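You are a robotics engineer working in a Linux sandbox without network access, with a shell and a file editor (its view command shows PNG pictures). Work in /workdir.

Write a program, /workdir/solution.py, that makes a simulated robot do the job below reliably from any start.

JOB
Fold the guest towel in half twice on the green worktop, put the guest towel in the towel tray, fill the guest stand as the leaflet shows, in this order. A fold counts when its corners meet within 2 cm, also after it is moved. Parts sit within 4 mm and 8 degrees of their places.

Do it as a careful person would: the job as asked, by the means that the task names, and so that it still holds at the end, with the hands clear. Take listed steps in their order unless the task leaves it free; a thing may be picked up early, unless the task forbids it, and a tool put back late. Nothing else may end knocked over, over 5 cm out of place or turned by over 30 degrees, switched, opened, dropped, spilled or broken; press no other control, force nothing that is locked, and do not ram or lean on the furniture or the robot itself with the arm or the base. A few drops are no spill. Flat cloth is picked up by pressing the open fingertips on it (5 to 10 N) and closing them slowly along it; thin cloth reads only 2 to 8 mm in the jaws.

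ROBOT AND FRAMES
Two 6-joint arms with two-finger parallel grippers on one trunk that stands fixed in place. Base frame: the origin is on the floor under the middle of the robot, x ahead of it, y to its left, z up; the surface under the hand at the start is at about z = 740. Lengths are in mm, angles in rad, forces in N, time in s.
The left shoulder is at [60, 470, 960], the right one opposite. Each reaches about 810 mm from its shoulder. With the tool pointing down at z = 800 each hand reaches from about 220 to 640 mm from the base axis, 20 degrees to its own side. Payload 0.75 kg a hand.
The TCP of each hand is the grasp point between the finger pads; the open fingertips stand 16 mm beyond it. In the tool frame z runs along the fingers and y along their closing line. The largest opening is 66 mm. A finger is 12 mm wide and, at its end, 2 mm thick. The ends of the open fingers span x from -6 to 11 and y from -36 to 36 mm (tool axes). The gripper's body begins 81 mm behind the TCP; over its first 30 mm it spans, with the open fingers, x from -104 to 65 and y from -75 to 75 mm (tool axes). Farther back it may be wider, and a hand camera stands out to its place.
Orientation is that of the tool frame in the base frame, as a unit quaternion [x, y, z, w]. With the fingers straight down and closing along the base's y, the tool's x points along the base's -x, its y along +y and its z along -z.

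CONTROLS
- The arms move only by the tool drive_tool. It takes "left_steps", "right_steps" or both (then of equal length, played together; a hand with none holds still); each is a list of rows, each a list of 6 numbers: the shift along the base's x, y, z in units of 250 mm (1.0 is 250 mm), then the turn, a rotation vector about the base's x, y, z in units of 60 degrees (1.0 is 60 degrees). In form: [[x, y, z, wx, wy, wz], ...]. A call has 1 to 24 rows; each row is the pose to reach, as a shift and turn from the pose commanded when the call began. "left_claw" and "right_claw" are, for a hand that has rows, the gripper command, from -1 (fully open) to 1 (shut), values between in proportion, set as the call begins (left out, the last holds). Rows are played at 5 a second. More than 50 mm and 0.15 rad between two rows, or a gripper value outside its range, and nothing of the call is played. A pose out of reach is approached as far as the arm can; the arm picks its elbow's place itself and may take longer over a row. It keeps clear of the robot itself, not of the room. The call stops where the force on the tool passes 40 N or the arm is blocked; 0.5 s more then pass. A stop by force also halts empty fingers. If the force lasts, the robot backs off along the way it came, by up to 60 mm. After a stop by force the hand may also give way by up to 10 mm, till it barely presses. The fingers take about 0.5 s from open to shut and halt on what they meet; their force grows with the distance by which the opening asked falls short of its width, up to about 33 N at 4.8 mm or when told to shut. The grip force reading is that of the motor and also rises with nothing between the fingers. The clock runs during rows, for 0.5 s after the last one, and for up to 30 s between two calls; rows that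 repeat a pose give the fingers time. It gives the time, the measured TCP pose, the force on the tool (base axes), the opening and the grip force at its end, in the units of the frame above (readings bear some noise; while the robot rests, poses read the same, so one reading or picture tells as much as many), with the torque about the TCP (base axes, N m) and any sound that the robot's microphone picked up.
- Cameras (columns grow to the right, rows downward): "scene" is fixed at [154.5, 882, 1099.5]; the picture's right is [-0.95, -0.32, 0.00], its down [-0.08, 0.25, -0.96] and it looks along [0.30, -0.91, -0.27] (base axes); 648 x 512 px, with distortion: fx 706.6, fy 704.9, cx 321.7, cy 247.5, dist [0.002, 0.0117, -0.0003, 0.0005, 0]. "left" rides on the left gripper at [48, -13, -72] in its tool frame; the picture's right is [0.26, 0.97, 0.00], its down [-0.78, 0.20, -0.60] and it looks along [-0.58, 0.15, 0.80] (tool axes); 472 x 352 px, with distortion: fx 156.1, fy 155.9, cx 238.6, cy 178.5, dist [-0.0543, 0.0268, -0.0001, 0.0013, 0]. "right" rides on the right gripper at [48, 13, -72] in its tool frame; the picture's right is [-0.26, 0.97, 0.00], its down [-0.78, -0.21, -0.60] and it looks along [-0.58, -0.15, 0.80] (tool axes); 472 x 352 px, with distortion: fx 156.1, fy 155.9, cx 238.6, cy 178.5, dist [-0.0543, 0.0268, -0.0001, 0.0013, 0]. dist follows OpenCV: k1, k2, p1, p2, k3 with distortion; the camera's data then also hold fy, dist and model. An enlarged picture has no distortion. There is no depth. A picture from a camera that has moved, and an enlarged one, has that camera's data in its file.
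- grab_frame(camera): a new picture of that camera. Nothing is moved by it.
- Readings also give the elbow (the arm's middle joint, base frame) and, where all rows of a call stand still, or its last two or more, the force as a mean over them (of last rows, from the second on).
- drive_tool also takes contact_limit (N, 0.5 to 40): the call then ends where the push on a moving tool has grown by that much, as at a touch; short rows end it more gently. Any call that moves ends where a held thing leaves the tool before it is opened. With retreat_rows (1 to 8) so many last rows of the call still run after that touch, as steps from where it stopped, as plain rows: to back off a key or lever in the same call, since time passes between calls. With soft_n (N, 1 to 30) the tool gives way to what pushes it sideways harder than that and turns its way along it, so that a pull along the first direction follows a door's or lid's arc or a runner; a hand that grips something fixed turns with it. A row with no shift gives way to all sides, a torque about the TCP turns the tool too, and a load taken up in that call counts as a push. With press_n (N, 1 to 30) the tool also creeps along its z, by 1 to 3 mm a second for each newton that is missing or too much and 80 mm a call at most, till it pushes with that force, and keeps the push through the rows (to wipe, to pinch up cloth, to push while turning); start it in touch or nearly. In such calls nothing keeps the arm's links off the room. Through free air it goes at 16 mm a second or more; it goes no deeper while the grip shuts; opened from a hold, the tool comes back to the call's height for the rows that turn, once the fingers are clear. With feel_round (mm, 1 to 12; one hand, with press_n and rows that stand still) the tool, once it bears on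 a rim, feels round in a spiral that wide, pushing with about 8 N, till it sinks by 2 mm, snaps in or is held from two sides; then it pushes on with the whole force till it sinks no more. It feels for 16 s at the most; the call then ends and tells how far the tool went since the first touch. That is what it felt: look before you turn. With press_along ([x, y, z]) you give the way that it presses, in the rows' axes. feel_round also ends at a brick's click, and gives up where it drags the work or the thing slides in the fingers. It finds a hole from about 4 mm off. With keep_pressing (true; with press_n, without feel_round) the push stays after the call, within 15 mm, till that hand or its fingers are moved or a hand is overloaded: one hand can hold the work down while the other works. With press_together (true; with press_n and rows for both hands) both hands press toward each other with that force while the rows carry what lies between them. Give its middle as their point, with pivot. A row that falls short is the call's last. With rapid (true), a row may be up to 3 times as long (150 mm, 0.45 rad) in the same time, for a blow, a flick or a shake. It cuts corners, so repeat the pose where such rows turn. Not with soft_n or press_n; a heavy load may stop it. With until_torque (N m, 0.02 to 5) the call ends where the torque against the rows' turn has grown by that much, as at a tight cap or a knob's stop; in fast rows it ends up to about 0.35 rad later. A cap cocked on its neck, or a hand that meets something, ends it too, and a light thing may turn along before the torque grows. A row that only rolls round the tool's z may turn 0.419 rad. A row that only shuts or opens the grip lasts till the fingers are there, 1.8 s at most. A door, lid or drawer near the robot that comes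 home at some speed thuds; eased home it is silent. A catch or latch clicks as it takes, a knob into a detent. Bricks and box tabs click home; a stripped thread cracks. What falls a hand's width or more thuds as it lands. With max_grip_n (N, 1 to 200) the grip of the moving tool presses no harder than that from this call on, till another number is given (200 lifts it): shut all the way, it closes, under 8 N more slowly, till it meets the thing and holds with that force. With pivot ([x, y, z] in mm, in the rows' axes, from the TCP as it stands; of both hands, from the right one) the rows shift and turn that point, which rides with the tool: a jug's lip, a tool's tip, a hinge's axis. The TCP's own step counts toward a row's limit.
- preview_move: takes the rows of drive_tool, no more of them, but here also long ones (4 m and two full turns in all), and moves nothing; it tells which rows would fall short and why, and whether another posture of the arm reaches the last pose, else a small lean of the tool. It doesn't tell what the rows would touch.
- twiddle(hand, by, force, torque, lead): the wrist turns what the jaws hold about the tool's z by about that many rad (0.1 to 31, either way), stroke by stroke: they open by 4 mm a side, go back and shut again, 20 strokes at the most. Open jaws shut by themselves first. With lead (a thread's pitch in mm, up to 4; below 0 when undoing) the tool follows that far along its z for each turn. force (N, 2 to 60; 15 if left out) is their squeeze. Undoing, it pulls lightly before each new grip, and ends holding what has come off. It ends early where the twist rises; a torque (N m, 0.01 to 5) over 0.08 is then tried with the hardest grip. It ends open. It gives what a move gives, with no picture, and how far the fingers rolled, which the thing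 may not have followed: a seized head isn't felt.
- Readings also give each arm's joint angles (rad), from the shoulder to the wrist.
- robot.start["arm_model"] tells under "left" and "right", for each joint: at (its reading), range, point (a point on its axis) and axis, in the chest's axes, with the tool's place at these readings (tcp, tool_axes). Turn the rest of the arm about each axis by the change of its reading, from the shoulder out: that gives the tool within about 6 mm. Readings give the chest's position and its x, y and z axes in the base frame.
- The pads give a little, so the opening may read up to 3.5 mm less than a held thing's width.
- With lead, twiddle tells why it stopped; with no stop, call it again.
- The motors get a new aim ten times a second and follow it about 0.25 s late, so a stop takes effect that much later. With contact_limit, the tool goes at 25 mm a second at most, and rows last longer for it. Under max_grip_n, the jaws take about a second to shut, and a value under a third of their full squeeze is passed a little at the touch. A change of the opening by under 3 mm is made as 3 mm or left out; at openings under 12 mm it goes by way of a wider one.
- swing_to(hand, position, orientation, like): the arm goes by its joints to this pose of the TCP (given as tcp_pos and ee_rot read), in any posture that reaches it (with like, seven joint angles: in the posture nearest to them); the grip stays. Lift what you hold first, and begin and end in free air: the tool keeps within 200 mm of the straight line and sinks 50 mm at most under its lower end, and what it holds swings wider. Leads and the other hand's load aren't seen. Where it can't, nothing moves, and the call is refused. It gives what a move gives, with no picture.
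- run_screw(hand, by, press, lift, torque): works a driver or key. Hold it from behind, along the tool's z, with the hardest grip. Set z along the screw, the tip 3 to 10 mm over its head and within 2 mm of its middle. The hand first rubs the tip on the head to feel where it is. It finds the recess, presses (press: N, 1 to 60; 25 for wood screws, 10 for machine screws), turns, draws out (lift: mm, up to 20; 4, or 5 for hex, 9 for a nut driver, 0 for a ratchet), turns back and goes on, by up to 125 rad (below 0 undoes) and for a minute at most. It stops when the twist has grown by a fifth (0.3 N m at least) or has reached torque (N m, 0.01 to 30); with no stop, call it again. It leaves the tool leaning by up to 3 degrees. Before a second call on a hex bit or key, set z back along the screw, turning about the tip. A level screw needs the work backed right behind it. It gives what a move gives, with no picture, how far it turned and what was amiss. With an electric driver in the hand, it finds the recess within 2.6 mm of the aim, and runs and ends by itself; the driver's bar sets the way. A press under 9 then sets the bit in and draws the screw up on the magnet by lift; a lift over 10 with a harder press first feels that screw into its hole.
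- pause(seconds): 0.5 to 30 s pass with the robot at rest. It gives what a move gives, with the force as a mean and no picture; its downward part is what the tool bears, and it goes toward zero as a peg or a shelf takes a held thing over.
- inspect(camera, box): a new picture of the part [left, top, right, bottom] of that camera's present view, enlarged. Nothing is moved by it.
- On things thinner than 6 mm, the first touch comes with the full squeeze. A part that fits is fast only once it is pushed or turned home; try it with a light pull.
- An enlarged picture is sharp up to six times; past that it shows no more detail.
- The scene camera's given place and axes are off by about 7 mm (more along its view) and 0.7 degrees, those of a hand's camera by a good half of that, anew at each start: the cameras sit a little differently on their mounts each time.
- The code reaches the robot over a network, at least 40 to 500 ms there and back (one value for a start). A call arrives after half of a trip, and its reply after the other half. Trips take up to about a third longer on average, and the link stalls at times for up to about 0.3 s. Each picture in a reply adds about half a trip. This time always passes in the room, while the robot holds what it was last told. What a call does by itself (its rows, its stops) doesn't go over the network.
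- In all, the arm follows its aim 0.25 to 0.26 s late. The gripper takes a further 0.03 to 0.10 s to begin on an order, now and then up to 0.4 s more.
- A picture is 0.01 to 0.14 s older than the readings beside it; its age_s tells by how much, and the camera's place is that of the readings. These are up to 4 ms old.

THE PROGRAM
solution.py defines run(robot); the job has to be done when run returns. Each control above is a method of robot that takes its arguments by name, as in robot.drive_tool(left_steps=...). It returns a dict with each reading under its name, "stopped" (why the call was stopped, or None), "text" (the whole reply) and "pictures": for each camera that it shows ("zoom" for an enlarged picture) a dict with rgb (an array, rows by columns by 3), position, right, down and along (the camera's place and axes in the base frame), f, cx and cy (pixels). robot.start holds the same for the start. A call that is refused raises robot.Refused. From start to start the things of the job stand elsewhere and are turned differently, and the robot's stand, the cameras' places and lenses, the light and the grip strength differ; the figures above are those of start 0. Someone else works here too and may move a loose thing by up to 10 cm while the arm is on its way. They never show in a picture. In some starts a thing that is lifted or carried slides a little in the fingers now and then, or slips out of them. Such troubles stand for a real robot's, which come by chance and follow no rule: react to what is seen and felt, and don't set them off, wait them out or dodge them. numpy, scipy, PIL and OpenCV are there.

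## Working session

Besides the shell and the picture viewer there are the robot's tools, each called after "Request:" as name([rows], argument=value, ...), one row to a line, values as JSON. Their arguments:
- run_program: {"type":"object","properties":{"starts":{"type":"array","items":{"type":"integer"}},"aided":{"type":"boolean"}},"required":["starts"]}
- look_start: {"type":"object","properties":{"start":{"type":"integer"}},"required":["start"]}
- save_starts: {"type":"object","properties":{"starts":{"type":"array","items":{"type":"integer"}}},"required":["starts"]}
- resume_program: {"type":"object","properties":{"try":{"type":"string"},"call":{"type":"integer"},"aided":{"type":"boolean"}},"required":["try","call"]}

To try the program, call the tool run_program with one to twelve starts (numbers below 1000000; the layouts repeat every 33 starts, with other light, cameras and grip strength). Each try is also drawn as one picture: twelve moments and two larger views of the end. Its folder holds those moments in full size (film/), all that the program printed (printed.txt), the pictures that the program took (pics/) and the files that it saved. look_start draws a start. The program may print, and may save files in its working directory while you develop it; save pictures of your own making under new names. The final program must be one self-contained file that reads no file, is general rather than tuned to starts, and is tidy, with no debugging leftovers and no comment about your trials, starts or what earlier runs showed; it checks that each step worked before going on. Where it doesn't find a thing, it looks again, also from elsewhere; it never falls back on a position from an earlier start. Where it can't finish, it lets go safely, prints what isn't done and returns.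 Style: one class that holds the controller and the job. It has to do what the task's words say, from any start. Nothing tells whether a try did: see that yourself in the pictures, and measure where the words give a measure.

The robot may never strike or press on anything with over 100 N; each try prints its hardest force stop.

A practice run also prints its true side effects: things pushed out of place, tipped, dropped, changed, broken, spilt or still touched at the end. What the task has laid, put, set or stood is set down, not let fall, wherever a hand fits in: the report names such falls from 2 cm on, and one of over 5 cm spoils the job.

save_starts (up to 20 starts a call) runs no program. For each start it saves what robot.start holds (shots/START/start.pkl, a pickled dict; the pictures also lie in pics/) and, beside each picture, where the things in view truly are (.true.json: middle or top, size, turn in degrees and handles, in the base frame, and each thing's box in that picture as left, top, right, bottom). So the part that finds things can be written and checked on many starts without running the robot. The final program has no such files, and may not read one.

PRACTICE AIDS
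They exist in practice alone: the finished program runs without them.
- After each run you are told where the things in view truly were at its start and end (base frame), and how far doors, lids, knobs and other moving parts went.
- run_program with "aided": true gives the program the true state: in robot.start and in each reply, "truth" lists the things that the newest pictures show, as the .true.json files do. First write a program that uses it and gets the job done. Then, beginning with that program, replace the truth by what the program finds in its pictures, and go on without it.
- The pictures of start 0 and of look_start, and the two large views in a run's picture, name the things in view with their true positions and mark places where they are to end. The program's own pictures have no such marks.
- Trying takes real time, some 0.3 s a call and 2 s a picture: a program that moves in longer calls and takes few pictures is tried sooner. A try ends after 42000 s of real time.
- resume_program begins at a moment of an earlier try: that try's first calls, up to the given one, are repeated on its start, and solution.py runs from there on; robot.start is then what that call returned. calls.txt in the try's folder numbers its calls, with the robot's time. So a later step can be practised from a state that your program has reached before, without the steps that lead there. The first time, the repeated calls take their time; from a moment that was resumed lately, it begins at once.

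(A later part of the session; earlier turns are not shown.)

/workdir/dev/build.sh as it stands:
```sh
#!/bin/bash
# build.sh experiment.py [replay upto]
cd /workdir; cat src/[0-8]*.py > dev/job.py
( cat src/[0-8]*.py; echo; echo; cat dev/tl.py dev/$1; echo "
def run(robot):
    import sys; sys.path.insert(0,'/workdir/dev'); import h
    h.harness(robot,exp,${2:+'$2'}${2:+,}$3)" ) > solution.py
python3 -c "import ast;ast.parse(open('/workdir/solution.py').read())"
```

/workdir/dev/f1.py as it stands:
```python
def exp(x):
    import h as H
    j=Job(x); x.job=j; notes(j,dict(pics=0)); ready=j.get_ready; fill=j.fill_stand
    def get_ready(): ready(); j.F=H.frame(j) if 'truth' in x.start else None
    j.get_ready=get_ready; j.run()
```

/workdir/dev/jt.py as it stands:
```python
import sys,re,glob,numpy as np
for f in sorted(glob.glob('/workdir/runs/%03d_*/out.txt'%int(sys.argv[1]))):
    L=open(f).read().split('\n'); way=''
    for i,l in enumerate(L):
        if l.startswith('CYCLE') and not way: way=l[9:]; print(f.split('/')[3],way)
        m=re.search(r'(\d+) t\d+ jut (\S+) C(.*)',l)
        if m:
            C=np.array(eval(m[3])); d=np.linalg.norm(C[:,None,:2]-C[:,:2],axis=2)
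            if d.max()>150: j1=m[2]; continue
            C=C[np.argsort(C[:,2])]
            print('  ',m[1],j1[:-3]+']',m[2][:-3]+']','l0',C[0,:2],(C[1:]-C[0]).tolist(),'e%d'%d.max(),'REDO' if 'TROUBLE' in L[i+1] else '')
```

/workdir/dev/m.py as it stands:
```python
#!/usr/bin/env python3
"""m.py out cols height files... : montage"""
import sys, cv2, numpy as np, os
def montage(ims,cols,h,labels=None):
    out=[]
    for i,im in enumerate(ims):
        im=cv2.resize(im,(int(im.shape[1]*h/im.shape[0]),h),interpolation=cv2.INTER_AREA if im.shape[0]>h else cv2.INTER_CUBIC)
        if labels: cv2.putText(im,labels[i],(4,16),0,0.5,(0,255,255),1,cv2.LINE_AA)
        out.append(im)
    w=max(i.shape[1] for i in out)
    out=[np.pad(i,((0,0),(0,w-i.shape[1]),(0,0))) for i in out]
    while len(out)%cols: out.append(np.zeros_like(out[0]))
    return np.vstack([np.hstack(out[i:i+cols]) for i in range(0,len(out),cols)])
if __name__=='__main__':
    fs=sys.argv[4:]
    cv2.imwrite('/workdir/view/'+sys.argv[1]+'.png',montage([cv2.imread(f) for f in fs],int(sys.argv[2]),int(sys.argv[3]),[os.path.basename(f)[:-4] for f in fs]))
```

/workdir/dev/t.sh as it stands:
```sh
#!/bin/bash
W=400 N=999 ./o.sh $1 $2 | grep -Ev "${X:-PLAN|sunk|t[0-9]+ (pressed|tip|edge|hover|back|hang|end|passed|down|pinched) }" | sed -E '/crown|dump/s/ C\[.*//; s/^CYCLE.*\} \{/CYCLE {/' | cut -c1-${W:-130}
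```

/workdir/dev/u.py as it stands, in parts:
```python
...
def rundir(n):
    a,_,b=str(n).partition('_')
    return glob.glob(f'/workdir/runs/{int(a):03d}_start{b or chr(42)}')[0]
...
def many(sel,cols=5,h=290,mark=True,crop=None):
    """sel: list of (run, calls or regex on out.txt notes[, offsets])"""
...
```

```bash
cd /workdir/dev; ./build.sh f1.py; cp ../solution.py sol72.py
```

```text
(no output)
```

Request:
run_program(starts=[165,167,168,169,170,172,173,174,176,177,183,187], aided=true)

```text
start 165: the program ran to its end; ended at 970 s after 633 calls; force stops 0; side effects: none; picture: runs/072_start165/film.png
truly, at the start (base frame, mm): guest towel middle [406.0, -287.0, 763.0], its own corners [[317.0, -277.0, 743.0], [398.0, -348.0, 743.0], [534.0, -352.0, 743.0], [334.0, -262.0, 794.0]], 23% lying open; green worktop top [523.0, -185.0, 740.0], turned -95.0 degrees; towel tray top [449.0, -515.0, 744.0], turned -78.0 degrees; cotton pot middle [439.0, 362.0, 761.0], turned 60.0 degrees; guest tumbler middle [310.0, 209.0, 776.0], turned -147.0 degrees; wrapped guest soap middle [461.0, 6.0, 754.0], turned -21.0 degrees; blue miniature middle [390.0, 217.0, 777.0], turned 98.0 degrees; yellow miniature middle [547.0, 297.0, 777.0], turned 77.0 degrees; red miniature middle [405.0, -116.0, 777.0], turned 121.0 degrees; purple miniature middle [345.0, -40.0, 777.0], turned -80.0 degrees; pot lid middle [336.0, 31.0, 747.0], turned -104.0 degrees; tumbler cover middle [291.0, -111.0, 747.0], turned -107.0 degrees; guest stand middle [492.0, 164.0, 751.0], turned -95.0 degrees; towel tray middle [449.0, -515.0, 752.0], turned -78.0 degrees
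truly, at the end (base frame, mm): guest towel middle [450.0, -507.0, 756.0], its own corners [[368.0, -585.0, 767.0], [369.0, -582.0, 747.0], [375.0, -592.0, 752.0], [369.0, -595.0, 759.0]], 27% lying open; green worktop top [523.0, -185.0, 740.0], turned -95.0 degrees; towel tray top [449.0, -515.0, 744.0], turned -78.0 degrees; cotton pot middle [461.0, 92.0, 769.0], turned 21.0 degrees; guest tumbler middle [473.0, 232.0, 784.0], turned -131.0 degrees; wrapped guest soap middle [467.0, 160.0, 762.0], turned 85.0 degrees; blue miniature middle [540.0, 236.0, 785.0], turned 52.0 degrees; yellow miniature middle [536.0, 184.0, 785.0], turned -169.0 degrees; red miniature middle [531.0, 132.0, 785.0], turned 173.0 degrees; purple miniature middle [526.0, 80.0, 785.0], turned -142.0 degrees; pot lid middle [460.0, 92.0, 787.0], turned -135.0 degrees; tumbler cover middle [473.0, 231.0, 817.0], turned -69.0 degrees; towel tray middle [449.0, -515.0, 752.0], turned -78.0 degrees; guest stand middle [494.0, 162.0, 751.0], turned -95.0 degrees

start 167: the program ran to its end; ended at 734 s after 498 calls; force stops 0; side effects: none; picture: runs/072_start167/film.png
truly, at the start (base frame, mm): guest towel middle [461.0, -57.0, 763.0], its own corners [[373.0, -38.0, 743.0], [450.0, -124.0, 743.0], [573.0, -151.0, 743.0], [384.0, -25.0, 770.0]], 24% lying open; green worktop top [620.0, -25.0, 740.0], turned -95.0 degrees; towel tray top [550.0, -430.0, 744.0], turned -68.0 degrees; cotton pot middle [507.0, 516.0, 761.0], turned -97.0 degrees; guest tumbler middle [439.0, 387.0, 776.0], turned 172.0 degrees; wrapped guest soap middle [489.0, 176.0, 754.0], turned -27.0 degrees; blue miniature middle [361.0, 386.0, 777.0], turned -118.0 degrees; yellow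 miniature middle [453.0, 458.0, 777.0], turned 13.0 degrees; red miniature middle [432.0, 164.0, 777.0], turned 4.0 degrees; purple miniature middle [371.0, 38.0, 777.0], turned -26.0 degrees; pot lid middle [351.0, 284.0, 747.0], turned 122.0 degrees; tumbler cover middle [325.0, 139.0, 747.0], turned -111.0 degrees; guest stand middle [586.0, 324.0, 751.0], turned -95.0 degrees
truly, at the end (base frame, mm): guest towel middle [552.0, -424.0, 757.0], its own corners [[488.0, -511.0, 778.0], [494.0, -475.0, 747.0], [492.0, -523.0, 754.0], [490.0, -523.0, 766.0]], 26% lying open; green worktop top [620.0, -25.0, 740.0], turned -95.0 degrees; towel tray top [550.0, -430.0, 744.0], turned -68.0 degrees; cotton pot middle [558.0, 253.0, 769.0], turned -102.0 degrees; guest tumbler middle [570.0, 391.0, 784.0], turned 175.0 degrees; wrapped guest soap middle [563.0, 319.0, 762.0], turned 85.0 degrees; blue miniature middle [636.0, 396.0, 785.0], turned -144.0 degrees; yellow miniature middle [632.0, 345.0, 785.0], turned 128.0 degrees; red miniature middle [627.0, 293.0, 785.0], turned 83.0 degrees; purple miniature middle [623.0, 241.0, 785.0], turned 51.0 degrees; pot lid middle [558.0, 253.0, 787.0], turned 97.0 degrees; tumbler cover middle [570.0, 392.0, 817.0], turned -42.0 degrees; towel tray middle [550.0, -430.0, 752.0], turned -68.0 degrees; guest stand middle [590.0, 322.0, 751.0], turned -95.0 degrees

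start 168: the program ran to its end; ended at 839 s after 534 calls; force stops 0; side effects: none; picture: runs/072_start168/film.png
truly, at the start (base frame, mm): guest towel middle [350.0, -191.0, 764.0], its own corners [[278.0, -198.0, 743.0], [363.0, -255.0, 743.0], [498.0, -218.0, 743.0], [274.0, -187.0, 797.0]], 23% lying open; green worktop top [558.0, -110.0, 740.0], turned -88.0 degrees; cotton pot middle [273.0, 176.0, 761.0], turned 0.0 degrees; guest tumbler middle [331.0, 344.0, 776.0], turned -80.0 degrees; wrapped guest soap middle [564.0, -67.0, 754.0], turned -83.0 degrees; blue miniature middle [498.0, 38.0, 777.0], turned -5.0 degrees; yellow miniature middle [381.0, 426.0, 777.0], turned -95.0 degrees; red miniature middle [387.0, 219.0, 777.0], turned 82.0 degrees; purple miniature middle [293.0, 43.0, 777.0], turned 64.0 degrees; pot lid middle [272.0, -59.0, 747.0], turned 155.0 degrees; tumbler cover middle [476.0, -47.0, 747.0], turned -95.0 degrees; guest stand middle [485.0, 232.0, 751.0], turned -88.0 degrees
truly, at the end (base frame, mm): guest towel middle [483.0, -480.0, 756.0], its own corners [[412.0, -569.0, 747.0], [418.0, -570.0, 770.0], [423.0, -581.0, 757.0], [419.0, -577.0, 752.0]], 26% lying open; green worktop top [558.0, -110.0, 740.0], turned -88.0 degrees; towel tray top [482.0, -489.0, 744.0], turned -69.0 degrees; cotton pot middle [462.0, 159.0, 769.0], turned 16.0 degrees; guest tumbler middle [459.0, 299.0, 784.0], turned -74.0 degrees; wrapped guest soap middle [461.0, 227.0, 762.0], turned 91.0 degrees; blue miniature middle [525.0, 311.0, 785.0], turned 21.0 degrees; yellow miniature middle [526.0, 260.0, 785.0], turned 2.0 degrees; red miniature middle [527.0, 208.0, 785.0], turned -144.0 degrees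; purple miniature middle [529.0, 155.0, 785.0], turned 172.0 degrees; pot lid middle [462.0, 158.0, 787.0], turned 117.0 degrees; tumbler cover middle [460.0, 298.0, 817.0], turned -33.0 degrees; towel tray middle [482.0, -489.0, 752.0], turned -69.0 degrees; guest stand middle [487.0, 232.0, 751.0], turned -88.0 degrees

start 169: the program ran to its end; ended at 772 s after 491 calls; force stops 0; side effects: none; picture: runs/072_start169/film.png
truly, at the start (base frame, mm): guest towel middle [474.0, -171.0, 764.0], its own corners [[396.0, -208.0, 743.0], [502.0, -227.0, 743.0], [617.0, -169.0, 743.0], [404.0, -200.0, 793.0]], 23% lying open; green worktop top [607.0, -72.0, 740.0], turned -90.0 degrees; cotton pot middle [292.0, 43.0, 761.0], turned 37.0 degrees; guest tumbler middle [488.0, 436.0, 776.0], turned 45.0 degrees; wrapped guest soap middle [406.0, 27.0, 754.0], turned -135.0 degrees; blue miniature middle [322.0, 257.0, 777.0], turned -44.0 degrees; yellow miniature middle [310.0, 111.0, 777.0], turned 1.0 degrees; red miniature middle [548.0, 43.0, 777.0], turned 83.0 degrees; purple miniature middle [450.0, 335.0, 777.0], turned 93.0 degrees; pot lid middle [419.0, 262.0, 747.0], turned -15.0 degrees; tumbler cover middle [404.0, 144.0, 747.0], turned 151.0 degrees; guest stand middle [545.0, 273.0, 751.0], turned -90.0 degrees
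truly, at the end (base frame, mm): guest towel middle [487.0, -485.0, 756.0], its own corners [[454.0, -593.0, 764.0], [446.0, -591.0, 747.0], [458.0, -596.0, 752.0], [458.0, -596.0, 758.0]], 27% lying open; green worktop top [607.0, -72.0, 740.0], turned -90.0 degrees; towel tray top [499.0, -496.0, 744.0], turned -59.0 degrees; cotton pot middle [522.0, 199.0, 769.0], turned 2.0 degrees; guest tumbler middle [523.0, 338.0, 784.0], turned 33.0 degrees; wrapped guest soap middle [523.0, 267.0, 762.0], turned -90.0 degrees; blue miniature middle [590.0, 348.0, 785.0], turned -19.0 degrees; yellow miniature middle [589.0, 296.0, 785.0], turned 162.0 degrees; red miniature middle [588.0, 244.0, 785.0], turned 146.0 degrees; purple miniature middle [588.0, 193.0, 785.0], turned 129.0 degrees; pot lid middle [522.0, 198.0, 787.0], turned -16.0 degrees; tumbler cover middle [523.0, 337.0, 817.0], turned 144.0 degrees; towel tray middle [499.0, -496.0, 752.0], turned -59.0 degrees; guest stand middle [549.0, 271.0, 751.0], turned -91.0 degrees

start 170: the program ran to its end; ended at 1019 s after 659 calls; force stops 0; side effects: none; picture: runs/072_start170/film.png
truly, at the start (base frame, mm): guest towel middle [458.0, -178.0, 764.0], its own corners [[368.0, -191.0, 743.0], [467.0, -240.0, 743.0], [602.0, -215.0, 743.0], [380.0, -167.0, 794.0]], 23% lying open; green worktop top [555.0, -94.0, 740.0], turned -84.0 degrees; towel tray top [523.0, -459.0, 744.0], turned -55.0 degrees; cotton pot middle [398.0, 41.0, 761.0], turned 109.0 degrees; guest tumbler middle [277.0, 421.0, 776.0], turned 98.0 degrees; wrapped guest soap middle [533.0, -17.0, 754.0], turned -92.0 degrees; blue miniature middle [342.0, -67.0, 777.0], turned -170.0 degrees; yellow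 miniature middle [371.0, 402.0, 777.0], turned -159.0 degrees; red miniature middle [515.0, 85.0, 777.0], turned 106.0 degrees; purple miniature middle [319.0, 307.0, 777.0], turned 33.0 degrees; pot lid middle [273.0, 217.0, 747.0], turned -136.0 degrees; tumbler cover middle [245.0, -91.0, 747.0], turned 31.0 degrees; guest stand middle [458.0, 242.0, 751.0], turned -84.0 degrees; leaflet middle [696.0, 179.0, 873.0], turned -85.0 degrees
truly, at the end (base frame, mm): guest towel middle [521.0, -454.0, 756.0], its own corners [[482.0, -557.0, 765.0], [485.0, -563.0, 747.0], [490.0, -567.0, 754.0], [492.0, -567.0, 760.0]], 26% lying open; green worktop top [555.0, -94.0, 740.0], turned -84.0 degrees; towel tray top [523.0, -459.0, 744.0], turned -55.0 degrees; cotton pot middle [441.0, 166.0, 769.0], turned 179.0 degrees; guest tumbler middle [427.0, 306.0, 784.0], turned 52.0 degrees; wrapped guest soap middle [434.0, 233.0, 762.0], turned -84.0 degrees; blue miniature middle [491.0, 323.0, 785.0], turned -119.0 degrees; yellow miniature middle [496.0, 270.0, 785.0], turned 2.0 degrees; red miniature middle [502.0, 219.0, 785.0], turned -145.0 degrees; purple miniature middle [506.0, 168.0, 785.0], turned 100.0 degrees; pot lid middle [442.0, 166.0, 787.0], turned -78.0 degrees; tumbler cover middle [427.0, 306.0, 817.0], turned 91.0 degrees; towel tray middle [523.0, -459.0, 752.0], turned -55.0 degrees; guest stand middle [460.0, 241.0, 751.0], turned -84.0 degrees

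start 172: the program ran to its end; ended at 1154 s after 597 calls; force stops 0; side effects: none; picture: runs/072_start172/film.png
truly, at the start (base frame, mm): guest towel middle [533.0, -177.0, 765.0], its own corners [[442.0, -166.0, 743.0], [518.0, -240.0, 743.0], [657.0, -255.0, 743.0], [459.0, -150.0, 796.0]], 23% lying open; towel tray top [421.0, -571.0, 744.0], turned -116.0 degrees; cotton pot middle [499.0, 203.0, 761.0], turned -177.0 degrees; guest tumbler middle [390.0, 152.0, 776.0], turned 24.0 degrees; wrapped guest soap middle [563.0, -65.0, 754.0], turned -69.0 degrees; blue miniature middle [556.0, -5.0, 777.0], turned 51.0 degrees; yellow miniature middle [560.0, 393.0, 777.0], turned -89.0 degrees; red miniature middle [367.0, -85.0, 777.0], turned -34.0 degrees; purple miniature middle [490.0, 86.0, 777.0], turned 91.0 degrees; pot lid middle [392.0, 340.0, 747.0], turned -6.0 degrees; tumbler cover middle [452.0, -21.0, 747.0], turned 133.0 degrees; guest stand middle [610.0, 187.0, 751.0], turned -94.0 degrees
truly, at the end (base frame, mm): guest towel middle [417.0, -566.0, 756.0], its own corners [[306.0, -566.0, 765.0], [307.0, -568.0, 747.0], [300.0, -573.0, 752.0], [299.0, -578.0, 758.0]], 27% lying open; green worktop top [644.0, -161.0, 740.0], turned -94.0 degrees; towel tray top [421.0, -571.0, 744.0], turned -116.0 degrees; cotton pot middle [582.0, 116.0, 769.0], turned -178.0 degrees; guest tumbler middle [590.0, 254.0, 784.0], turned 47.0 degrees; wrapped guest soap middle [586.0, 183.0, 762.0], turned -94.0 degrees; blue miniature middle [656.0, 261.0, 785.0], turned 156.0 degrees; yellow miniature middle [654.0, 210.0, 785.0], turned -23.0 degrees; red miniature middle [651.0, 158.0, 785.0], turned 12.0 degrees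; purple miniature middle [647.0, 106.0, 785.0], turned -166.0 degrees; pot lid middle [583.0, 116.0, 787.0], turned -54.0 degrees; tumbler cover middle [590.0, 254.0, 817.0], turned 163.0 degrees; towel tray middle [421.0, -571.0, 752.0], turned -116.0 degrees

start 173: the program ran to its end; ended at 751 s after 485 calls; force stops 0; side effects: none; picture: runs/072_start173/film.png
truly, at the start (base frame, mm): guest towel middle [443.0, -131.0, 764.0], its own corners [[339.0, -139.0, 743.0], [441.0, -192.0, 743.0], [568.0, -202.0, 743.0], [374.0, -122.0, 797.0]], 22% lying open; green worktop top [598.0, -60.0, 740.0], turned -87.0 degrees; cotton pot middle [396.0, 297.0, 761.0], turned 131.0 degrees; guest tumbler middle [388.0, 490.0, 776.0], turned -28.0 degrees; wrapped guest soap middle [467.0, 122.0, 754.0], turned 132.0 degrees; blue miniature middle [520.0, 450.0, 777.0], turned -23.0 degrees; yellow miniature middle [305.0, 82.0, 777.0], turned 78.0 degrees; red miniature middle [559.0, 45.0, 777.0], turned -119.0 degrees; purple miniature middle [277.0, 353.0, 777.0], turned -3.0 degrees; pot lid middle [334.0, 4.0, 747.0], turned -116.0 degrees; tumbler cover middle [431.0, 27.0, 747.0], turned -162.0 degrees; guest stand middle [518.0, 281.0, 751.0], turned -87.0 degrees
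truly, at the end (base frame, mm): guest towel middle [577.0, -445.0, 756.0], its own corners [[481.0, -504.0, 765.0], [488.0, -508.0, 747.0], [488.0, -515.0, 752.0], [481.0, -518.0, 757.0]], 27% lying open; towel tray top [579.0, -452.0, 744.0], turned -87.0 degrees; cotton pot middle [499.0, 206.0, 769.0], turned 104.0 degrees; guest tumbler middle [491.0, 346.0, 784.0], turned -48.0 degrees; wrapped guest soap middle [495.0, 274.0, 762.0], turned 94.0 degrees; blue miniature middle [556.0, 359.0, 785.0], turned -32.0 degrees; yellow miniature middle [559.0, 308.0, 785.0], turned -127.0 degrees; red miniature middle [562.0, 256.0, 785.0], turned 12.0 degrees; purple miniature middle [564.0, 203.0, 785.0], turned 119.0 degrees; pot lid middle [499.0, 206.0, 787.0], turned -76.0 degrees; tumbler cover middle [492.0, 345.0, 817.0], turned 164.0 degrees; guest stand middle [521.0, 280.0, 751.0], turned -87.0 degrees; towel tray middle [579.0, -452.0, 752.0], turned -87.0 degrees

start 174: the program ran to its end; ended at 1410 s after 686 calls; force stops 0; side effects: none; picture: runs/072_start174/film.png
truly, at the start (base frame, mm): guest towel middle [425.0, -11.0, 763.0], its own corners [[348.0, -53.0, 743.0], [455.0, -65.0, 743.0], [570.0, 9.0, 743.0], [355.0, -37.0, 795.0]], 23% lying open; green worktop top [599.0, 62.0, 740.0], turned -85.0 degrees; towel tray top [599.0, -330.0, 744.0], turned -94.0 degrees; cotton pot middle [483.0, 235.0, 761.0], turned -11.0 degrees; guest tumbler middle [287.0, 378.0, 776.0], turned 170.0 degrees; wrapped guest soap middle [588.0, 115.0, 754.0], turned -43.0 degrees; blue miniature middle [361.0, 644.0, 777.0], turned -116.0 degrees; yellow miniature middle [417.0, 362.0, 777.0], turned 41.0 degrees; red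 miniature middle [298.0, 447.0, 777.0], turned -108.0 degrees; purple miniature middle [384.0, 115.0, 777.0], turned 126.0 degrees; pot lid middle [387.0, 234.0, 747.0], turned 164.0 degrees; tumbler cover middle [290.0, 261.0, 747.0], turned -11.0 degrees; guest stand middle [510.0, 401.0, 751.0], turned -85.0 degrees; leaflet middle [727.0, 257.0, 873.0], turned -84.0 degrees
truly, at the end (base frame, mm): guest towel middle [595.0, -325.0, 757.0], its own corners [[502.0, -391.0, 761.0], [502.0, -386.0, 750.0], [512.0, -350.0, 747.0], [500.0, -375.0, 779.0]], 26% lying open; green worktop top [599.0, 62.0, 740.0], turned -85.0 degrees; towel tray top [599.0, -330.0, 744.0], turned -94.0 degrees; cotton pot middle [379.0, 455.0, 761.0], turned 17.0 degrees; guest tumbler middle [287.0, 378.0, 776.0], turned 170.0 degrees; wrapped guest soap middle [621.0, 548.0, 754.0], turned -85.0 degrees; blue miniature middle [543.0, 483.0, 785.0], turned -147.0 degrees; yellow miniature middle [548.0, 431.0, 785.0], turned 110.0 degrees; red miniature middle [552.0, 379.0, 785.0], turned 35.0 degrees; purple miniature middle [571.0, 285.0, 768.0], turned 161.0 degrees; pot lid middle [387.0, 234.0, 747.0], turned 164.0 degrees; tumbler cover middle [290.0, 261.0, 747.0], turned -11.0 degrees; guest stand middle [510.0, 402.0, 751.0], turned -86.0 degrees; towel tray middle [599.0, -330.0, 752.0], turned -94.0 degrees

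start 176: the program ran to its end; ended at 676 s after 441 calls; force stops 0; side effects: none; picture: runs/072_start176/film.png
truly, at the start (base frame, mm): guest towel middle [455.0, -232.0, 763.0], its own corners [[379.0, -270.0, 743.0], [483.0, -289.0, 743.0], [603.0, -215.0, 743.0], [380.0, -254.0, 790.0]], 23% lying open; green worktop top [581.0, -128.0, 740.0], turned -86.0 degrees; towel tray top [491.0, -546.0, 744.0], turned -70.0 degrees; cotton pot middle [451.0, 58.0, 761.0], turned -103.0 degrees; guest tumbler middle [285.0, 246.0, 776.0], turned -112.0 degrees; wrapped guest soap middle [535.0, -4.0, 754.0], turned -176.0 degrees; blue miniature middle [374.0, 165.0, 777.0], turned 96.0 degrees; yellow miniature middle [301.0, 129.0, 777.0], turned 120.0 degrees; red miniature middle [329.0, 373.0, 777.0], turned 120.0 degrees; purple miniature middle [585.0, 258.0, 777.0], turned -4.0 degrees; pot lid middle [312.0, -13.0, 747.0], turned 48.0 degrees; tumbler cover middle [436.0, -48.0, 747.0], turned -152.0 degrees; guest stand middle [496.0, 212.0, 751.0], turned -86.0 degrees
truly, at the end (base frame, mm): guest towel middle [480.0, -535.0, 756.0], its own corners [[421.0, -627.0, 764.0], [424.0, -633.0, 747.0], [429.0, -638.0, 752.0], [425.0, -636.0, 759.0]], 27% lying open; green worktop top [581.0, -128.0, 740.0], turned -86.0 degrees; towel tray top [491.0, -546.0, 744.0], turned -70.0 degrees; cotton pot middle [536.0, 383.0, 761.0], turned -66.0 degrees; guest tumbler middle [285.0, 246.0, 776.0], turned -112.0 degrees; wrapped guest soap middle [628.0, 177.0, 754.0], turned -86.0 degrees; blue miniature middle [531.0, 293.0, 785.0], turned 132.0 degrees; yellow miniature middle [535.0, 241.0, 785.0], turned -133.0 degrees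; red miniature middle [538.0, 189.0, 785.0], turned -126.0 degrees; purple miniature middle [542.0, 137.0, 785.0], turned -89.0 degrees; pot lid middle [295.0, 161.0, 747.0], turned 57.0 degrees; tumbler cover middle [473.0, 446.0, 747.0], turned -125.0 degrees; towel tray middle [491.0, -546.0, 752.0], turned -70.0 degrees; guest stand middle [497.0, 212.0, 751.0], turned -86.0 degrees

start 177: the program ran to its end; ended at 942 s after 553 calls; force stops 0; side effects: none; picture: runs/072_start177/film.png
truly, at the start (base frame, mm): guest towel middle [522.0, -143.0, 764.0], its own corners [[445.0, -191.0, 743.0], [547.0, -199.0, 743.0], [674.0, -144.0, 743.0], [441.0, -168.0, 782.0]], 23% lying open; green worktop top [618.0, -61.0, 740.0], turned -86.0 degrees; towel tray top [570.0, -503.0, 744.0], turned -91.0 degrees; cotton pot middle [407.0, 178.0, 761.0], turned 84.0 degrees; guest tumbler middle [348.0, 439.0, 776.0], turned 110.0 degrees; wrapped guest soap middle [516.0, -10.0, 754.0], turned -125.0 degrees; blue miniature middle [521.0, 139.0, 777.0], turned -39.0 degrees; yellow miniature middle [358.0, 352.0, 777.0], turned -67.0 degrees; red miniature middle [517.0, 62.0, 777.0], turned -172.0 degrees; purple miniature middle [313.0, 272.0, 777.0], turned -44.0 degrees; pot lid middle [357.0, 53.0, 747.0], turned 145.0 degrees; tumbler cover middle [399.0, 272.0, 747.0], turned 10.0 degrees; guest stand middle [534.0, 279.0, 751.0], turned -86.0 degrees
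truly, at the end (base frame, mm): guest towel middle [573.0, -499.0, 756.0], its own corners [[471.0, -547.0, 765.0], [474.0, -549.0, 747.0], [475.0, -555.0, 752.0], [469.0, -559.0, 757.0]], 27% lying open; green worktop top [618.0, -61.0, 740.0], turned -86.0 degrees; towel tray top [570.0, -503.0, 744.0], turned -91.0 degrees; cotton pot middle [513.0, 204.0, 769.0], turned 136.0 degrees; guest tumbler middle [504.0, 344.0, 784.0], turned 123.0 degrees; wrapped guest soap middle [509.0, 273.0, 762.0], turned -87.0 degrees; blue miniature middle [570.0, 359.0, 785.0], turned 18.0 degrees; yellow miniature middle [574.0, 307.0, 785.0], turned -7.0 degrees; red miniature middle [577.0, 255.0, 785.0], turned -130.0 degrees; purple miniature middle [580.0, 203.0, 785.0], turned -91.0 degrees; pot lid middle [513.0, 204.0, 787.0], turned 112.0 degrees; tumbler cover middle [504.0, 343.0, 817.0], turned -15.0 degrees; towel tray middle [570.0, -503.0, 752.0], turned -91.0 degrees; guest stand middle [536.0, 278.0, 751.0], turned -86.0 degrees

start 183: the program ran to its end; ended at 1209 s after 836 calls; force stops 0; side effects: none; picture: runs/072_start183/film.png
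truly, at the start (base frame, mm): guest towel middle [505.0, -383.0, 763.0], its own corners [[414.0, -363.0, 743.0], [517.0, -442.0, 762.0], [642.0, -469.0, 756.0], [414.0, -387.0, 763.0]], 25% lying open; green worktop top [597.0, -287.0, 740.0], turned -91.0 degrees; towel tray top [435.0, -548.0, 744.0], turned -91.0 degrees; cotton pot middle [407.0, -106.0, 761.0], turned -113.0 degrees; guest tumbler middle [384.0, 33.0, 776.0], turned -74.0 degrees; wrapped guest soap middle [584.0, -112.0, 754.0], turned 93.0 degrees; blue miniature middle [523.0, 246.0, 777.0], turned 123.0 degrees; yellow miniature middle [285.0, 278.0, 777.0], turned -123.0 degrees; red miniature middle [332.0, -107.0, 777.0], turned -37.0 degrees; purple miniature middle [395.0, -38.0, 777.0], turned 57.0 degrees; pot lid middle [592.0, -274.0, 747.0], turned 130.0 degrees; tumbler cover middle [329.0, -253.0, 747.0], turned -75.0 degrees; guest stand middle [540.0, 59.0, 751.0], turned -91.0 degrees; towel tray middle [435.0, -548.0, 752.0], turned -91.0 degrees
truly, at the end (base frame, mm): guest towel middle [431.0, -547.0, 756.0], its own corners [[342.0, -605.0, 765.0], [324.0, -595.0, 747.0], [325.0, -605.0, 752.0], [330.0, -609.0, 758.0]], 27% lying open; green worktop top [597.0, -287.0, 740.0], turned -91.0 degrees; towel tray top [435.0, -548.0, 744.0], turned -91.0 degrees; cotton pot middle [513.0, -13.0, 769.0], turned -102.0 degrees; guest tumbler middle [516.0, 128.0, 784.0], turned -46.0 degrees; wrapped guest soap middle [514.0, 54.0, 762.0], turned -91.0 degrees; blue miniature middle [581.0, 136.0, 785.0], turned 92.0 degrees; yellow miniature middle [580.0, 83.0, 785.0], turned -29.0 degrees; red miniature middle [579.0, 32.0, 785.0], turned 76.0 degrees; purple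 miniature middle [579.0, -20.0, 785.0], turned 110.0 degrees; pot lid middle [513.0, -13.0, 787.0], turned 156.0 degrees; tumbler cover middle [515.0, 128.0, 817.0], turned -83.0 degrees; towel tray middle [435.0, -548.0, 752.0], turned -91.0 degrees

start 187: the program ran to its end; ended at 783 s after 447 calls; force stops 0; side effects: none; picture: runs/072_start187/film.png
truly, at the start (base frame, mm): guest towel middle [554.0, -131.0, 763.0], its own corners [[465.0, -115.0, 743.0], [542.0, -192.0, 743.0], [678.0, -212.0, 743.0], [486.0, -97.0, 793.0]], 23% lying open; green worktop top [624.0, -75.0, 740.0], turned -92.0 degrees; towel tray top [551.0, -359.0, 744.0], turned -106.0 degrees; cotton pot middle [370.0, 375.0, 761.0], turned -173.0 degrees; guest tumbler middle [583.0, 463.0, 776.0], turned -114.0 degrees; wrapped guest soap middle [379.0, -13.0, 754.0], turned 127.0 degrees; blue miniature middle [562.0, 58.0, 777.0], turned 40.0 degrees; yellow miniature middle [436.0, 280.0, 777.0], turned -137.0 degrees; red miniature middle [442.0, 355.0, 777.0], turned 14.0 degrees; purple miniature middle [303.0, 103.0, 777.0], turned 53.0 degrees; pot lid middle [411.0, 157.0, 747.0], turned 170.0 degrees; tumbler cover middle [312.0, 211.0, 747.0], turned -9.0 degrees; guest stand middle [574.0, 271.0, 751.0], turned -92.0 degrees
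truly, at the end (base frame, mm): guest towel middle [551.0, -349.0, 756.0], its own corners [[441.0, -390.0, 763.0], [445.0, -371.0, 747.0], [448.0, -384.0, 749.0], [439.0, -390.0, 751.0]], 27% lying open; green worktop top [624.0, -75.0, 740.0], turned -92.0 degrees; towel tray top [551.0, -359.0, 744.0], turned -106.0 degrees; cotton pot middle [546.0, 200.0, 769.0], turned 141.0 degrees; guest tumbler middle [552.0, 341.0, 784.0], turned -127.0 degrees; wrapped guest soap middle [548.0, 269.0, 762.0], turned 88.0 degrees; blue miniature middle [617.0, 349.0, 785.0], turned 68.0 degrees; yellow miniature middle [615.0, 296.0, 785.0], turned -71.0 degrees; red miniature middle [613.0, 245.0, 785.0], turned 43.0 degrees; purple miniature middle [611.0, 192.0, 785.0], turned 116.0 degrees; pot lid middle [546.0, 200.0, 787.0], turned 104.0 degrees; tumbler cover middle [552.0, 341.0, 817.0], turned -12.0 degrees; towel tray middle [551.0, -359.0, 752.0], turned -106.0 degrees; guest stand middle [574.0, 272.0, 751.0], turned -92.0 degrees
```

```bash
cd /workdir/dev; ./tt.sh 72 | grep -v '^ *PLAN\|sunk\|FINAL.*\[\]' | cut -c1-320; python3 jt.py 72
```

```text
072_start165
  402 446 cr@163 [350, 196, 468] dump@181 sh@208 [202,285] e14 STOP@219slipl sh@235 [209,140] e14 st@258 [202,149] e13 STOP@267slipl 
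 Trying again: stopped in row 5 (left hand): the held thing left the tool; the commanded pose is now the measured one
    either 270 blue miniature True 0.73 0.44 [373,273,0.02] [366,240,0]
    either 271 blue miniature False -1.00 -1.00 None None!271 there is no way to move the blue miniature 
    either 273 blue miniature False -1.00 -1.00 None None
    either 274 blue miniature False -1.00 0.63 None [375,271,0.06]
    either 275 blue miniature False -1.00 -1.00 None None
    either 277 blue miniature False -1.00 0.43 None [827,98,-2.1]
    either 278 blue miniature False 0.40 0.85 [368,218,0] [374,276,0.02]
    either 280 blue miniature False -1.00 0.35 None [375,275,0.02]
    either 281 blue miniature False -1.00 -1.00 None None
    either 283 blue miniature False 0.40 0.73 [369,241,0] [376,272,0.02]
    either 284 blue miniature False -1.00 -1.00 None None
    either 287 blue miniature False -1.00 0.49 None [378,273,0.06]
    either 289 blue miniature False -1.00 0.48 None [375,275,0.06]
    either 294 blue miniature False -1.00 -1.00 None None
    either 304 blue miniature False 0.64 0.84 [370,290,0] [373,275,0.02]
    either 306 blue miniature False -1.00 0.90 None [375,273,0.06]
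 Trying again: the purple miniature has turned in the fingers
 Trying again: the purple miniature has turned in the fingers
 Trying again: the purple miniature has turned in the fingers
 Trying again: the purple miniature has turned in the fingers
 Trying again: the purple miniature has turned in the fingers
 Trying again: the purple miniature has turned in the fingers
 Trying again: the purple miniature has turned in the fingers
 Trying again: the purple miniature has turned in the fingers
 Trying again: the purple miniature has turned in the fingers
 Trying again: the purple miniature has turned in the fingers
 Trying again: the purple miniature has turned in the fingers
 Trying again: the purple miniature has turned in the fingers
 Trying again: the purple miniature has turned in the fingers
 Trying again: the purple miniature has turned in the fingers!492 the purple miniature doesn't get to its place 
 Trying again: the stand wasn't where it had been
 The job is done.
072_start167
  395 442 cr@140 [201] dump@158 sh@185 [203,294] e8 sh@213 [212,140] e14 st@236 [200,144] e48 
 Trying again: the tumbler cover has been moved
 The job is done.
072_start168
  412 421 cr@160 [336] 462 cr@188 [210, 346] dump@205 sh@232 [203,300] e9 STOP@243slipl sh@259 [207,141] e11 st@282 [206,147] e15 
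    either 430 tumbler True 0.61 0.77 [399,279,-2.1] [372,296,0]
 Trying again: the tumbler wasn't where it had been
    either 432 tumbler True 0.62 0.82 [394,276,-2.3] [367,296,0]
    either 434 tumbler True 0.65 0.81 [397,277,-2.2] [369,297,0]
 FINAL 531 ['pot lid']
 The job is done.
072_start169
  411 411 cr@162 [212, 342] dump@180 sh@208 [202,302] e16 sh@236 [208,139] e14 st@259 [204,143] e13 
 The job is done.
072_start170
  417 499x 463 cr@172 [255, 498, 404] dump@190 sh@217 [185,297] e34 !217 the towel's corners don't meet 
  298 422x 408 cr@289 [210] dump@306 sh@332 [200,293] e11 STOP@344slipl sh@359 [209,143] e13 STOP@368slipr st@381 [203,145] e14 
 FINAL 656 ['pot lid']
 The job is done.
072_start172
  395 449 cr@202 [202, 357, 475] dump@219 sh@246 [203,283] e8 STOP@257slipl sh@273 [207,140] e16 STOP@283slipr st@295 [203,147] e14 
 FINAL 594 ['pot lid']
 The job is done.
072_start173
  395 444 cr@164 [369, 209] dump@182 sh@209 [204,288] e12 sh@236 [207,140] e15 st@258 [200,146] e13 
 The job is done.
072_start174
  413 416 cr@124 [180, 334] !132 the towel slipped out 
  389 411 cr@193 [314, 198] dump@212 S@237 S@238 !238 a pose is out of reach 
  293 426 cr@301 [329, 219] dump@319 S@341 !342 a pose is out of reach 
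  291 300 306 414 cr@435 [319, 217] dump@454 sh@483 [200,295] e8 STOP@494slipl sh@510 [207,141] e14 st@532 [200,144] e42 STOP@608slipl 
 Trying again: stopped in row 5 (left hand): the held thing left the tool; the commanded pose is now the measured one
    either 611 purple miniature True 0.63 0.44 [590,296,-0.34] [577,265,0]
    either 612 purple miniature True 0.36 -1.00 [778,77,-1.1] None
    either 614 purple miniature True 0.63 0.44 [588,302,-0.3] [577,270,0]
    either 615 purple miniature True -1.00 -1.00 None None
    either 617 purple miniature True 0.74 0.39 [588,297,-0.42] [588,303,0]
    either 618 purple miniature False -1.00 0.42 None [599,283,2.5]
    either 620 purple miniature False -1.00 -1.00 None None
    either 621 purple miniature False -1.00 0.38 None [802,462,-0.58]
    either 623 purple miniature False 0.37 0.74 [586,320,0] [583,302,-0.22]
    either 624 purple miniature False -1.00 -1.00 None None
    either 626 purple miniature False -1.00 0.51 None [580,271,2.8]
    either 627 purple miniature False -1.00 -1.00 None None
    either 630 purple miniature False 0.48 0.68 [568,267,0] [576,289,-3.1]
    either 632 purple miniature False 0.53 0.81 [566,266,0] [577,301,-0.04]
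 Trying again: the purple miniature wasn't where it had been!633 there is no way to move the purple miniature 
    either 635 purple miniature False -1.00 0.59 None [590,290,-0.34]
    either 636 purple miniature False 0.34 0.46 [588,299,0] [623,314,-0.94]
    either 637 purple miniature False -1.00 -1.00 None None
    either 639 purple miniature False 0.39 0.74 [590,303,0] [590,295,-0.38]
    either 640 purple miniature False -1.00 0.39 None [781,74,-1.3]
    either 642 purple miniature False 0.45 0.62 [578,270,0] [588,302,-0.3]
    either 643 purple miniature False -1.00 -1.00 None None
    either 645 purple miniature False 0.44 0.63 [576,267,0] [589,299,-0.38]
    either 646 purple miniature False -1.00 0.37 None [782,77,-1.1]!646 there is no way to move the purple miniature 
    either 648 purple miniature False -1.00 0.59 None [591,290,-0.38]
    either 649 purple miniature False 0.35 0.47 [586,298,0] [620,314,-0.9]
    either 650 purple miniature False -1.00 -1.00 None None
    either 652 purple miniature False 0.39 0.74 [590,301,0] [591,295,-0.38]
    either 653 purple miniature False -1.00 0.40 None [788,74,-1.3]
    either 655 purple miniature False 0.45 0.62 [578,270,0] [588,301,-0.3]
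    either 656 purple miniature False -1.00 -1.00 None None
    either 658 purple miniature False 0.45 0.63 [579,268,0] [592,300,-0.38]
    either 659 purple miniature False -1.00 0.38 None [783,76,-1.1]!659 there is no way to move the purple miniature 
    either 661 purple miniature False -1.00 0.58 None [591,292,-0.38]
    either 662 purple miniature False 0.34 0.47 [587,294,0] [620,314,-0.86]
    either 663 purple miniature False -1.00 -1.00 None None
    either 665 purple miniature False 0.38 0.74 [592,301,0] [591,295,-0.38]
    either 666 purple miniature False -1.00 0.38 None [821,383,-0.78]
    either 668 purple miniature False 0.44 0.63 [577,269,0] [588,301,-0.3]
    either 669 purple miniature False -1.00 -1.00 None None
    either 671 purple miniature False 0.44 0.63 [578,268,0] [590,298,-0.34]
    either 672 purple miniature False -1.00 0.37 None [784,76,-1.1]!672 there is no way to move the purple miniature 
    either 674 purple miniature False -1.00 0.58 None [590,291,-0.3]
    either 675 purple miniature False 0.34 0.46 [588,299,0] [621,313,-0.94]
    either 676 purple miniature False -1.00 -1.00 None None
    either 678 purple miniature False 0.40 0.74 [592,301,0] [591,294,-0.38]
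    either 679 purple miniature False -1.00 0.38 None [786,79,-1.2]
    either 681 purple miniature False 0.45 0.63 [579,270,0] [588,301,-0.3]
    either 682 purple miniature False -1.00 -1.00 None None
    either 684 purple miniature False 0.44 0.63 [579,268,0] [591,299,-0.3]
    either 685 purple miniature False -1.00 0.38 None [784,77,-1.1]!685 there is no way to move the purple miniature 
 Not done: filling the stand
072_start176
  412x 410 418 cr@195 [196, 340] dump@214 sh@241 [201,293] e12 STOP@254slipr sh@269 [206,143] e18 st@292 [199,146] e13 !388 there is no way to move the soap !401 there is no way to move the soap !414 there is no way to move the soap !427 there is no way to move the soap !440 there is no way to move the soap 
 Not done: filling the stand
072_start177
  426 444 cr@157 [344, 229] dump@174 sh@202 [204,299] e12 STOP@215slipr sh@230 [206,141] e13 st@252 [199,148] e12 
 Trying again: the tumbler cover has been moved
 Trying again: the pot lid has turned in the fingers
 Trying again: the pot lid has turned in the fingers
 The job is done.
072_start183
  425 452 cr@203 [211, 346] dump@222 sh@254 [204,298] e18 STOP@266slipl sh@282 [212,143] e21 STOP@291slipr st@304 [205,143] e20 
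 Trying again: the red miniature doesn't go into its place
 Trying again: the tumbler cover doesn't go into its place
 FINAL 831 ['pot lid']
 FINAL 833 ['pot lid']
 The job is done.
072_start187
  427 441 cr@138 [206, 356] dump@156 sh@183 [203,304] e14 STOP@195slipl sh@210 [209,139] e12 st@232 [202,150] e20 
 The job is done.
072_start165 {mid=[428,-164,740] way=0.65 mer=6.4 roo=25}
   232 [-2.3,-5.5] [6.0,-1.1] l0 [-45  51] [[1, -9, 6], [-8, -7, 14], [2, 3, 22]] e14 
072_start167 {mid=[484,-68,740] way=0.6 mer=31 roo=63}
   210 [-0.53,-3.2] [1.9,0.77] l0 [-71   9] [[-1, -7, 5], [-2, -4, 12], [4, 7, 21]] e14 
072_start168 {mid=[412,-108,740] way=0.4 mer=28 roo=48}
   256 [-1.1,-4.8] [1.6,-2.1] l0 [-69  18] [[-1, -6, 6], [-5, -9, 11], [5, -3, 24]] e11 
072_start169 {mid=[468,-84,740] way=0.6 mer=31 roo=54}
   233 [-2.7,-6.8] [0.76,-0.64] l0 [-89  27] [[2, -14, 5], [-1, -4, 12], [3, -5, 18]] e14 
072_start170 {mid=[428,-116,740] way=0.6 mer=31 roo=52}
   356 [-2.6,-5.0] [0.95,1] l0 [-69  18] [[-1, -7, 6], [-2, -7, 13], [1, 6, 19]] e13 
072_start172 {mid=[500,-84,740] way=0.9 mer=18 roo=34}
   270 [-2.0,-2.6] [2.5,-0.48] l0 [-63  17] [[-3, 1, 6], [-1, -3, 12], [4, 13, 19]] e16 
072_start173 {mid=[452,-84,740] way=0.6 mer=34 roo=56}
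   233 [-1.9,-6.5] [2.3,0.66] l0 [-87  14] [[0, -3, 5], [-1, -5, 11], [4, 10, 20]] e15 
072_start174 {mid=[428,-36,740] way=0.55 mer=21 roo=26}
   507 [-3.3,-4.0] [3.0,1.6] l0 [-76 -13] [[-3, -5, 6], [-2, -6, 14], [2, 8, 22]] e14 
072_start176 {mid=[444,-116,740] way=0.9 mer=24 roo=42}
   266 [-2.3,-1.6] [1.2,-1.6] l0 [-73 -14] [[0, -6, 6], [-2, 1, 12], [3, 12, 20]] e18 
072_start177 {mid=[468,-76,740] way=0.6 mer=30 roo=45}
   227 [-2.9,-5.9] [3.1,0.56] l0 [-71  18] [[0, -2, 5], [0, -3, 11], [5, 10, 19]] e13 
072_start183 {mid=[428,-164,740] way=0.65 mer=-34 roo=-8.0}
   279 [-0.45,-8.6] [3.1,3.5] l0 [-78  61] [[-3, -9, 6], [2, -11, 12], [18, -6, 18]] e21 
072_start187 {mid=[444,-36,740] way=0.6 mer=13 roo=14}
   207 [-1.8,-6.9] [1.4,-1.6] l0 [-78   3] [[1, -12, 5], [-4, -12, 10], [0, -9, 21]] e12 
```

```bash
cd /workdir/dev; for s in 167 174 187 173 177; do grep -B5 ' stowed' ../runs/072_start$s/out.txt | grep -v 'pressed\|STOP\|close' | cut -c1-200; done; python3 -c "
from u import *
import re
o=[]
for s in (167,174,173):
    t=open(rundir('72_%d'%s)+'/out.txt').read(); o.append(('72_%d'%s,[int(re.findall(r'(\d+) t\d+ '+k,t)[-1]) for k in ('over','stowed')]))
many(o,2,350)"
```

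```text
225 t367 pinched  r8.4{0:[47,-12,-15],1:[53,8,1],2:[61,5,-7],3:[60,-1,-12]}
226 t371 lift  C[[41,-1,232],[11,15,211],[15,1,209],[30,-10,226]]
229 t376 over [0.19,0.14,0] C[[-42,-408,260],[-78,-388,232],[-74,-405,237],[-54,-417,258]]
236 t391 stowed {mid=[551,-423,740] way=0.4 siz=[200,144] fil=0.95} 22 C[[-251,-365,38],[-225,-339,7],[-254,-377,14],[-256,-376,26]]
522 t1087 pinched  r9.2{0:[66,26,-2],1:[55,29,-0],2:[48,27,6],3:[53,0,-17]}
523 t1091 lift  C[[12,-33,204],[4,-17,213],[6,-4,214],[32,-30,236]]
526 t1097 over [0.16,0.03,0] C[[17,-456,200],[16,-437,205],[22,-419,211],[23,-455,229]]
532 t1112 stowed {mid=[608,-318,740] way=0 siz=[200,144] fil=0.96} 23 C[[-142,-337,21],[-139,-333,10],[-111,-308,7],[-135,-322,39]]
222 t420 pinched  r11{0:[55,5,-20],1:[30,30,14],2:[47,22,1],3:[52,25,-10]}
223 t424 lift  C[[25,-20,236],[9,19,203],[10,-2,215],[7,-11,226]]
226 t430 over [-0.02,0.03,0] C[[-73,-462,248],[-55,-422,220],[-68,-440,227],[-77,-439,235]]
232 t444 stowed {mid=[552,-358,740] way=-0.29 siz=[202,150] fil=0.96} 19 C[[-209,-292,23],[-195,-279,7],[-200,-291,9],[-211,-291,11]]
248 t415 pinched  r11{0:[46,3,-16],1:[43,32,14],2:[52,22,2],3:[56,24,-7]}
249 t418 lift  C[[29,9,243],[-1,30,209],[8,11,222],[7,4,233]]
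252 t425 over [-0.28,0.32,0] C[[-37,-481,254],[-49,-451,215],[-53,-469,231],[-59,-475,239]]
258 t438 stowed {mid=[574,-449,740] way=0 siz=[200,146] fil=0.95} 20 C[[-219,-362,25],[-216,-369,7],[-220,-375,12],[-227,-373,17]]
242 t456 pinched  r8.0{0:[44,0,-22],1:[39,27,5],2:[47,22,-3],3:[55,16,-16]}
243 t460 lift  C[[37,15,244],[16,37,211],[15,27,220],[26,5,236]]
246 t467 over [-0.19,0.07,0] C[[-94,-518,260],[-99,-495,225],[-106,-501,234],[-107,-521,253]]
252 t483 stowed {mid=[575,-501,740] way=-0.09 siz=[199,148] fil=0.95} 21 C[[-264,-394,25],[-263,-397,7],[-266,-403,12],[-273,-403,17]]
```

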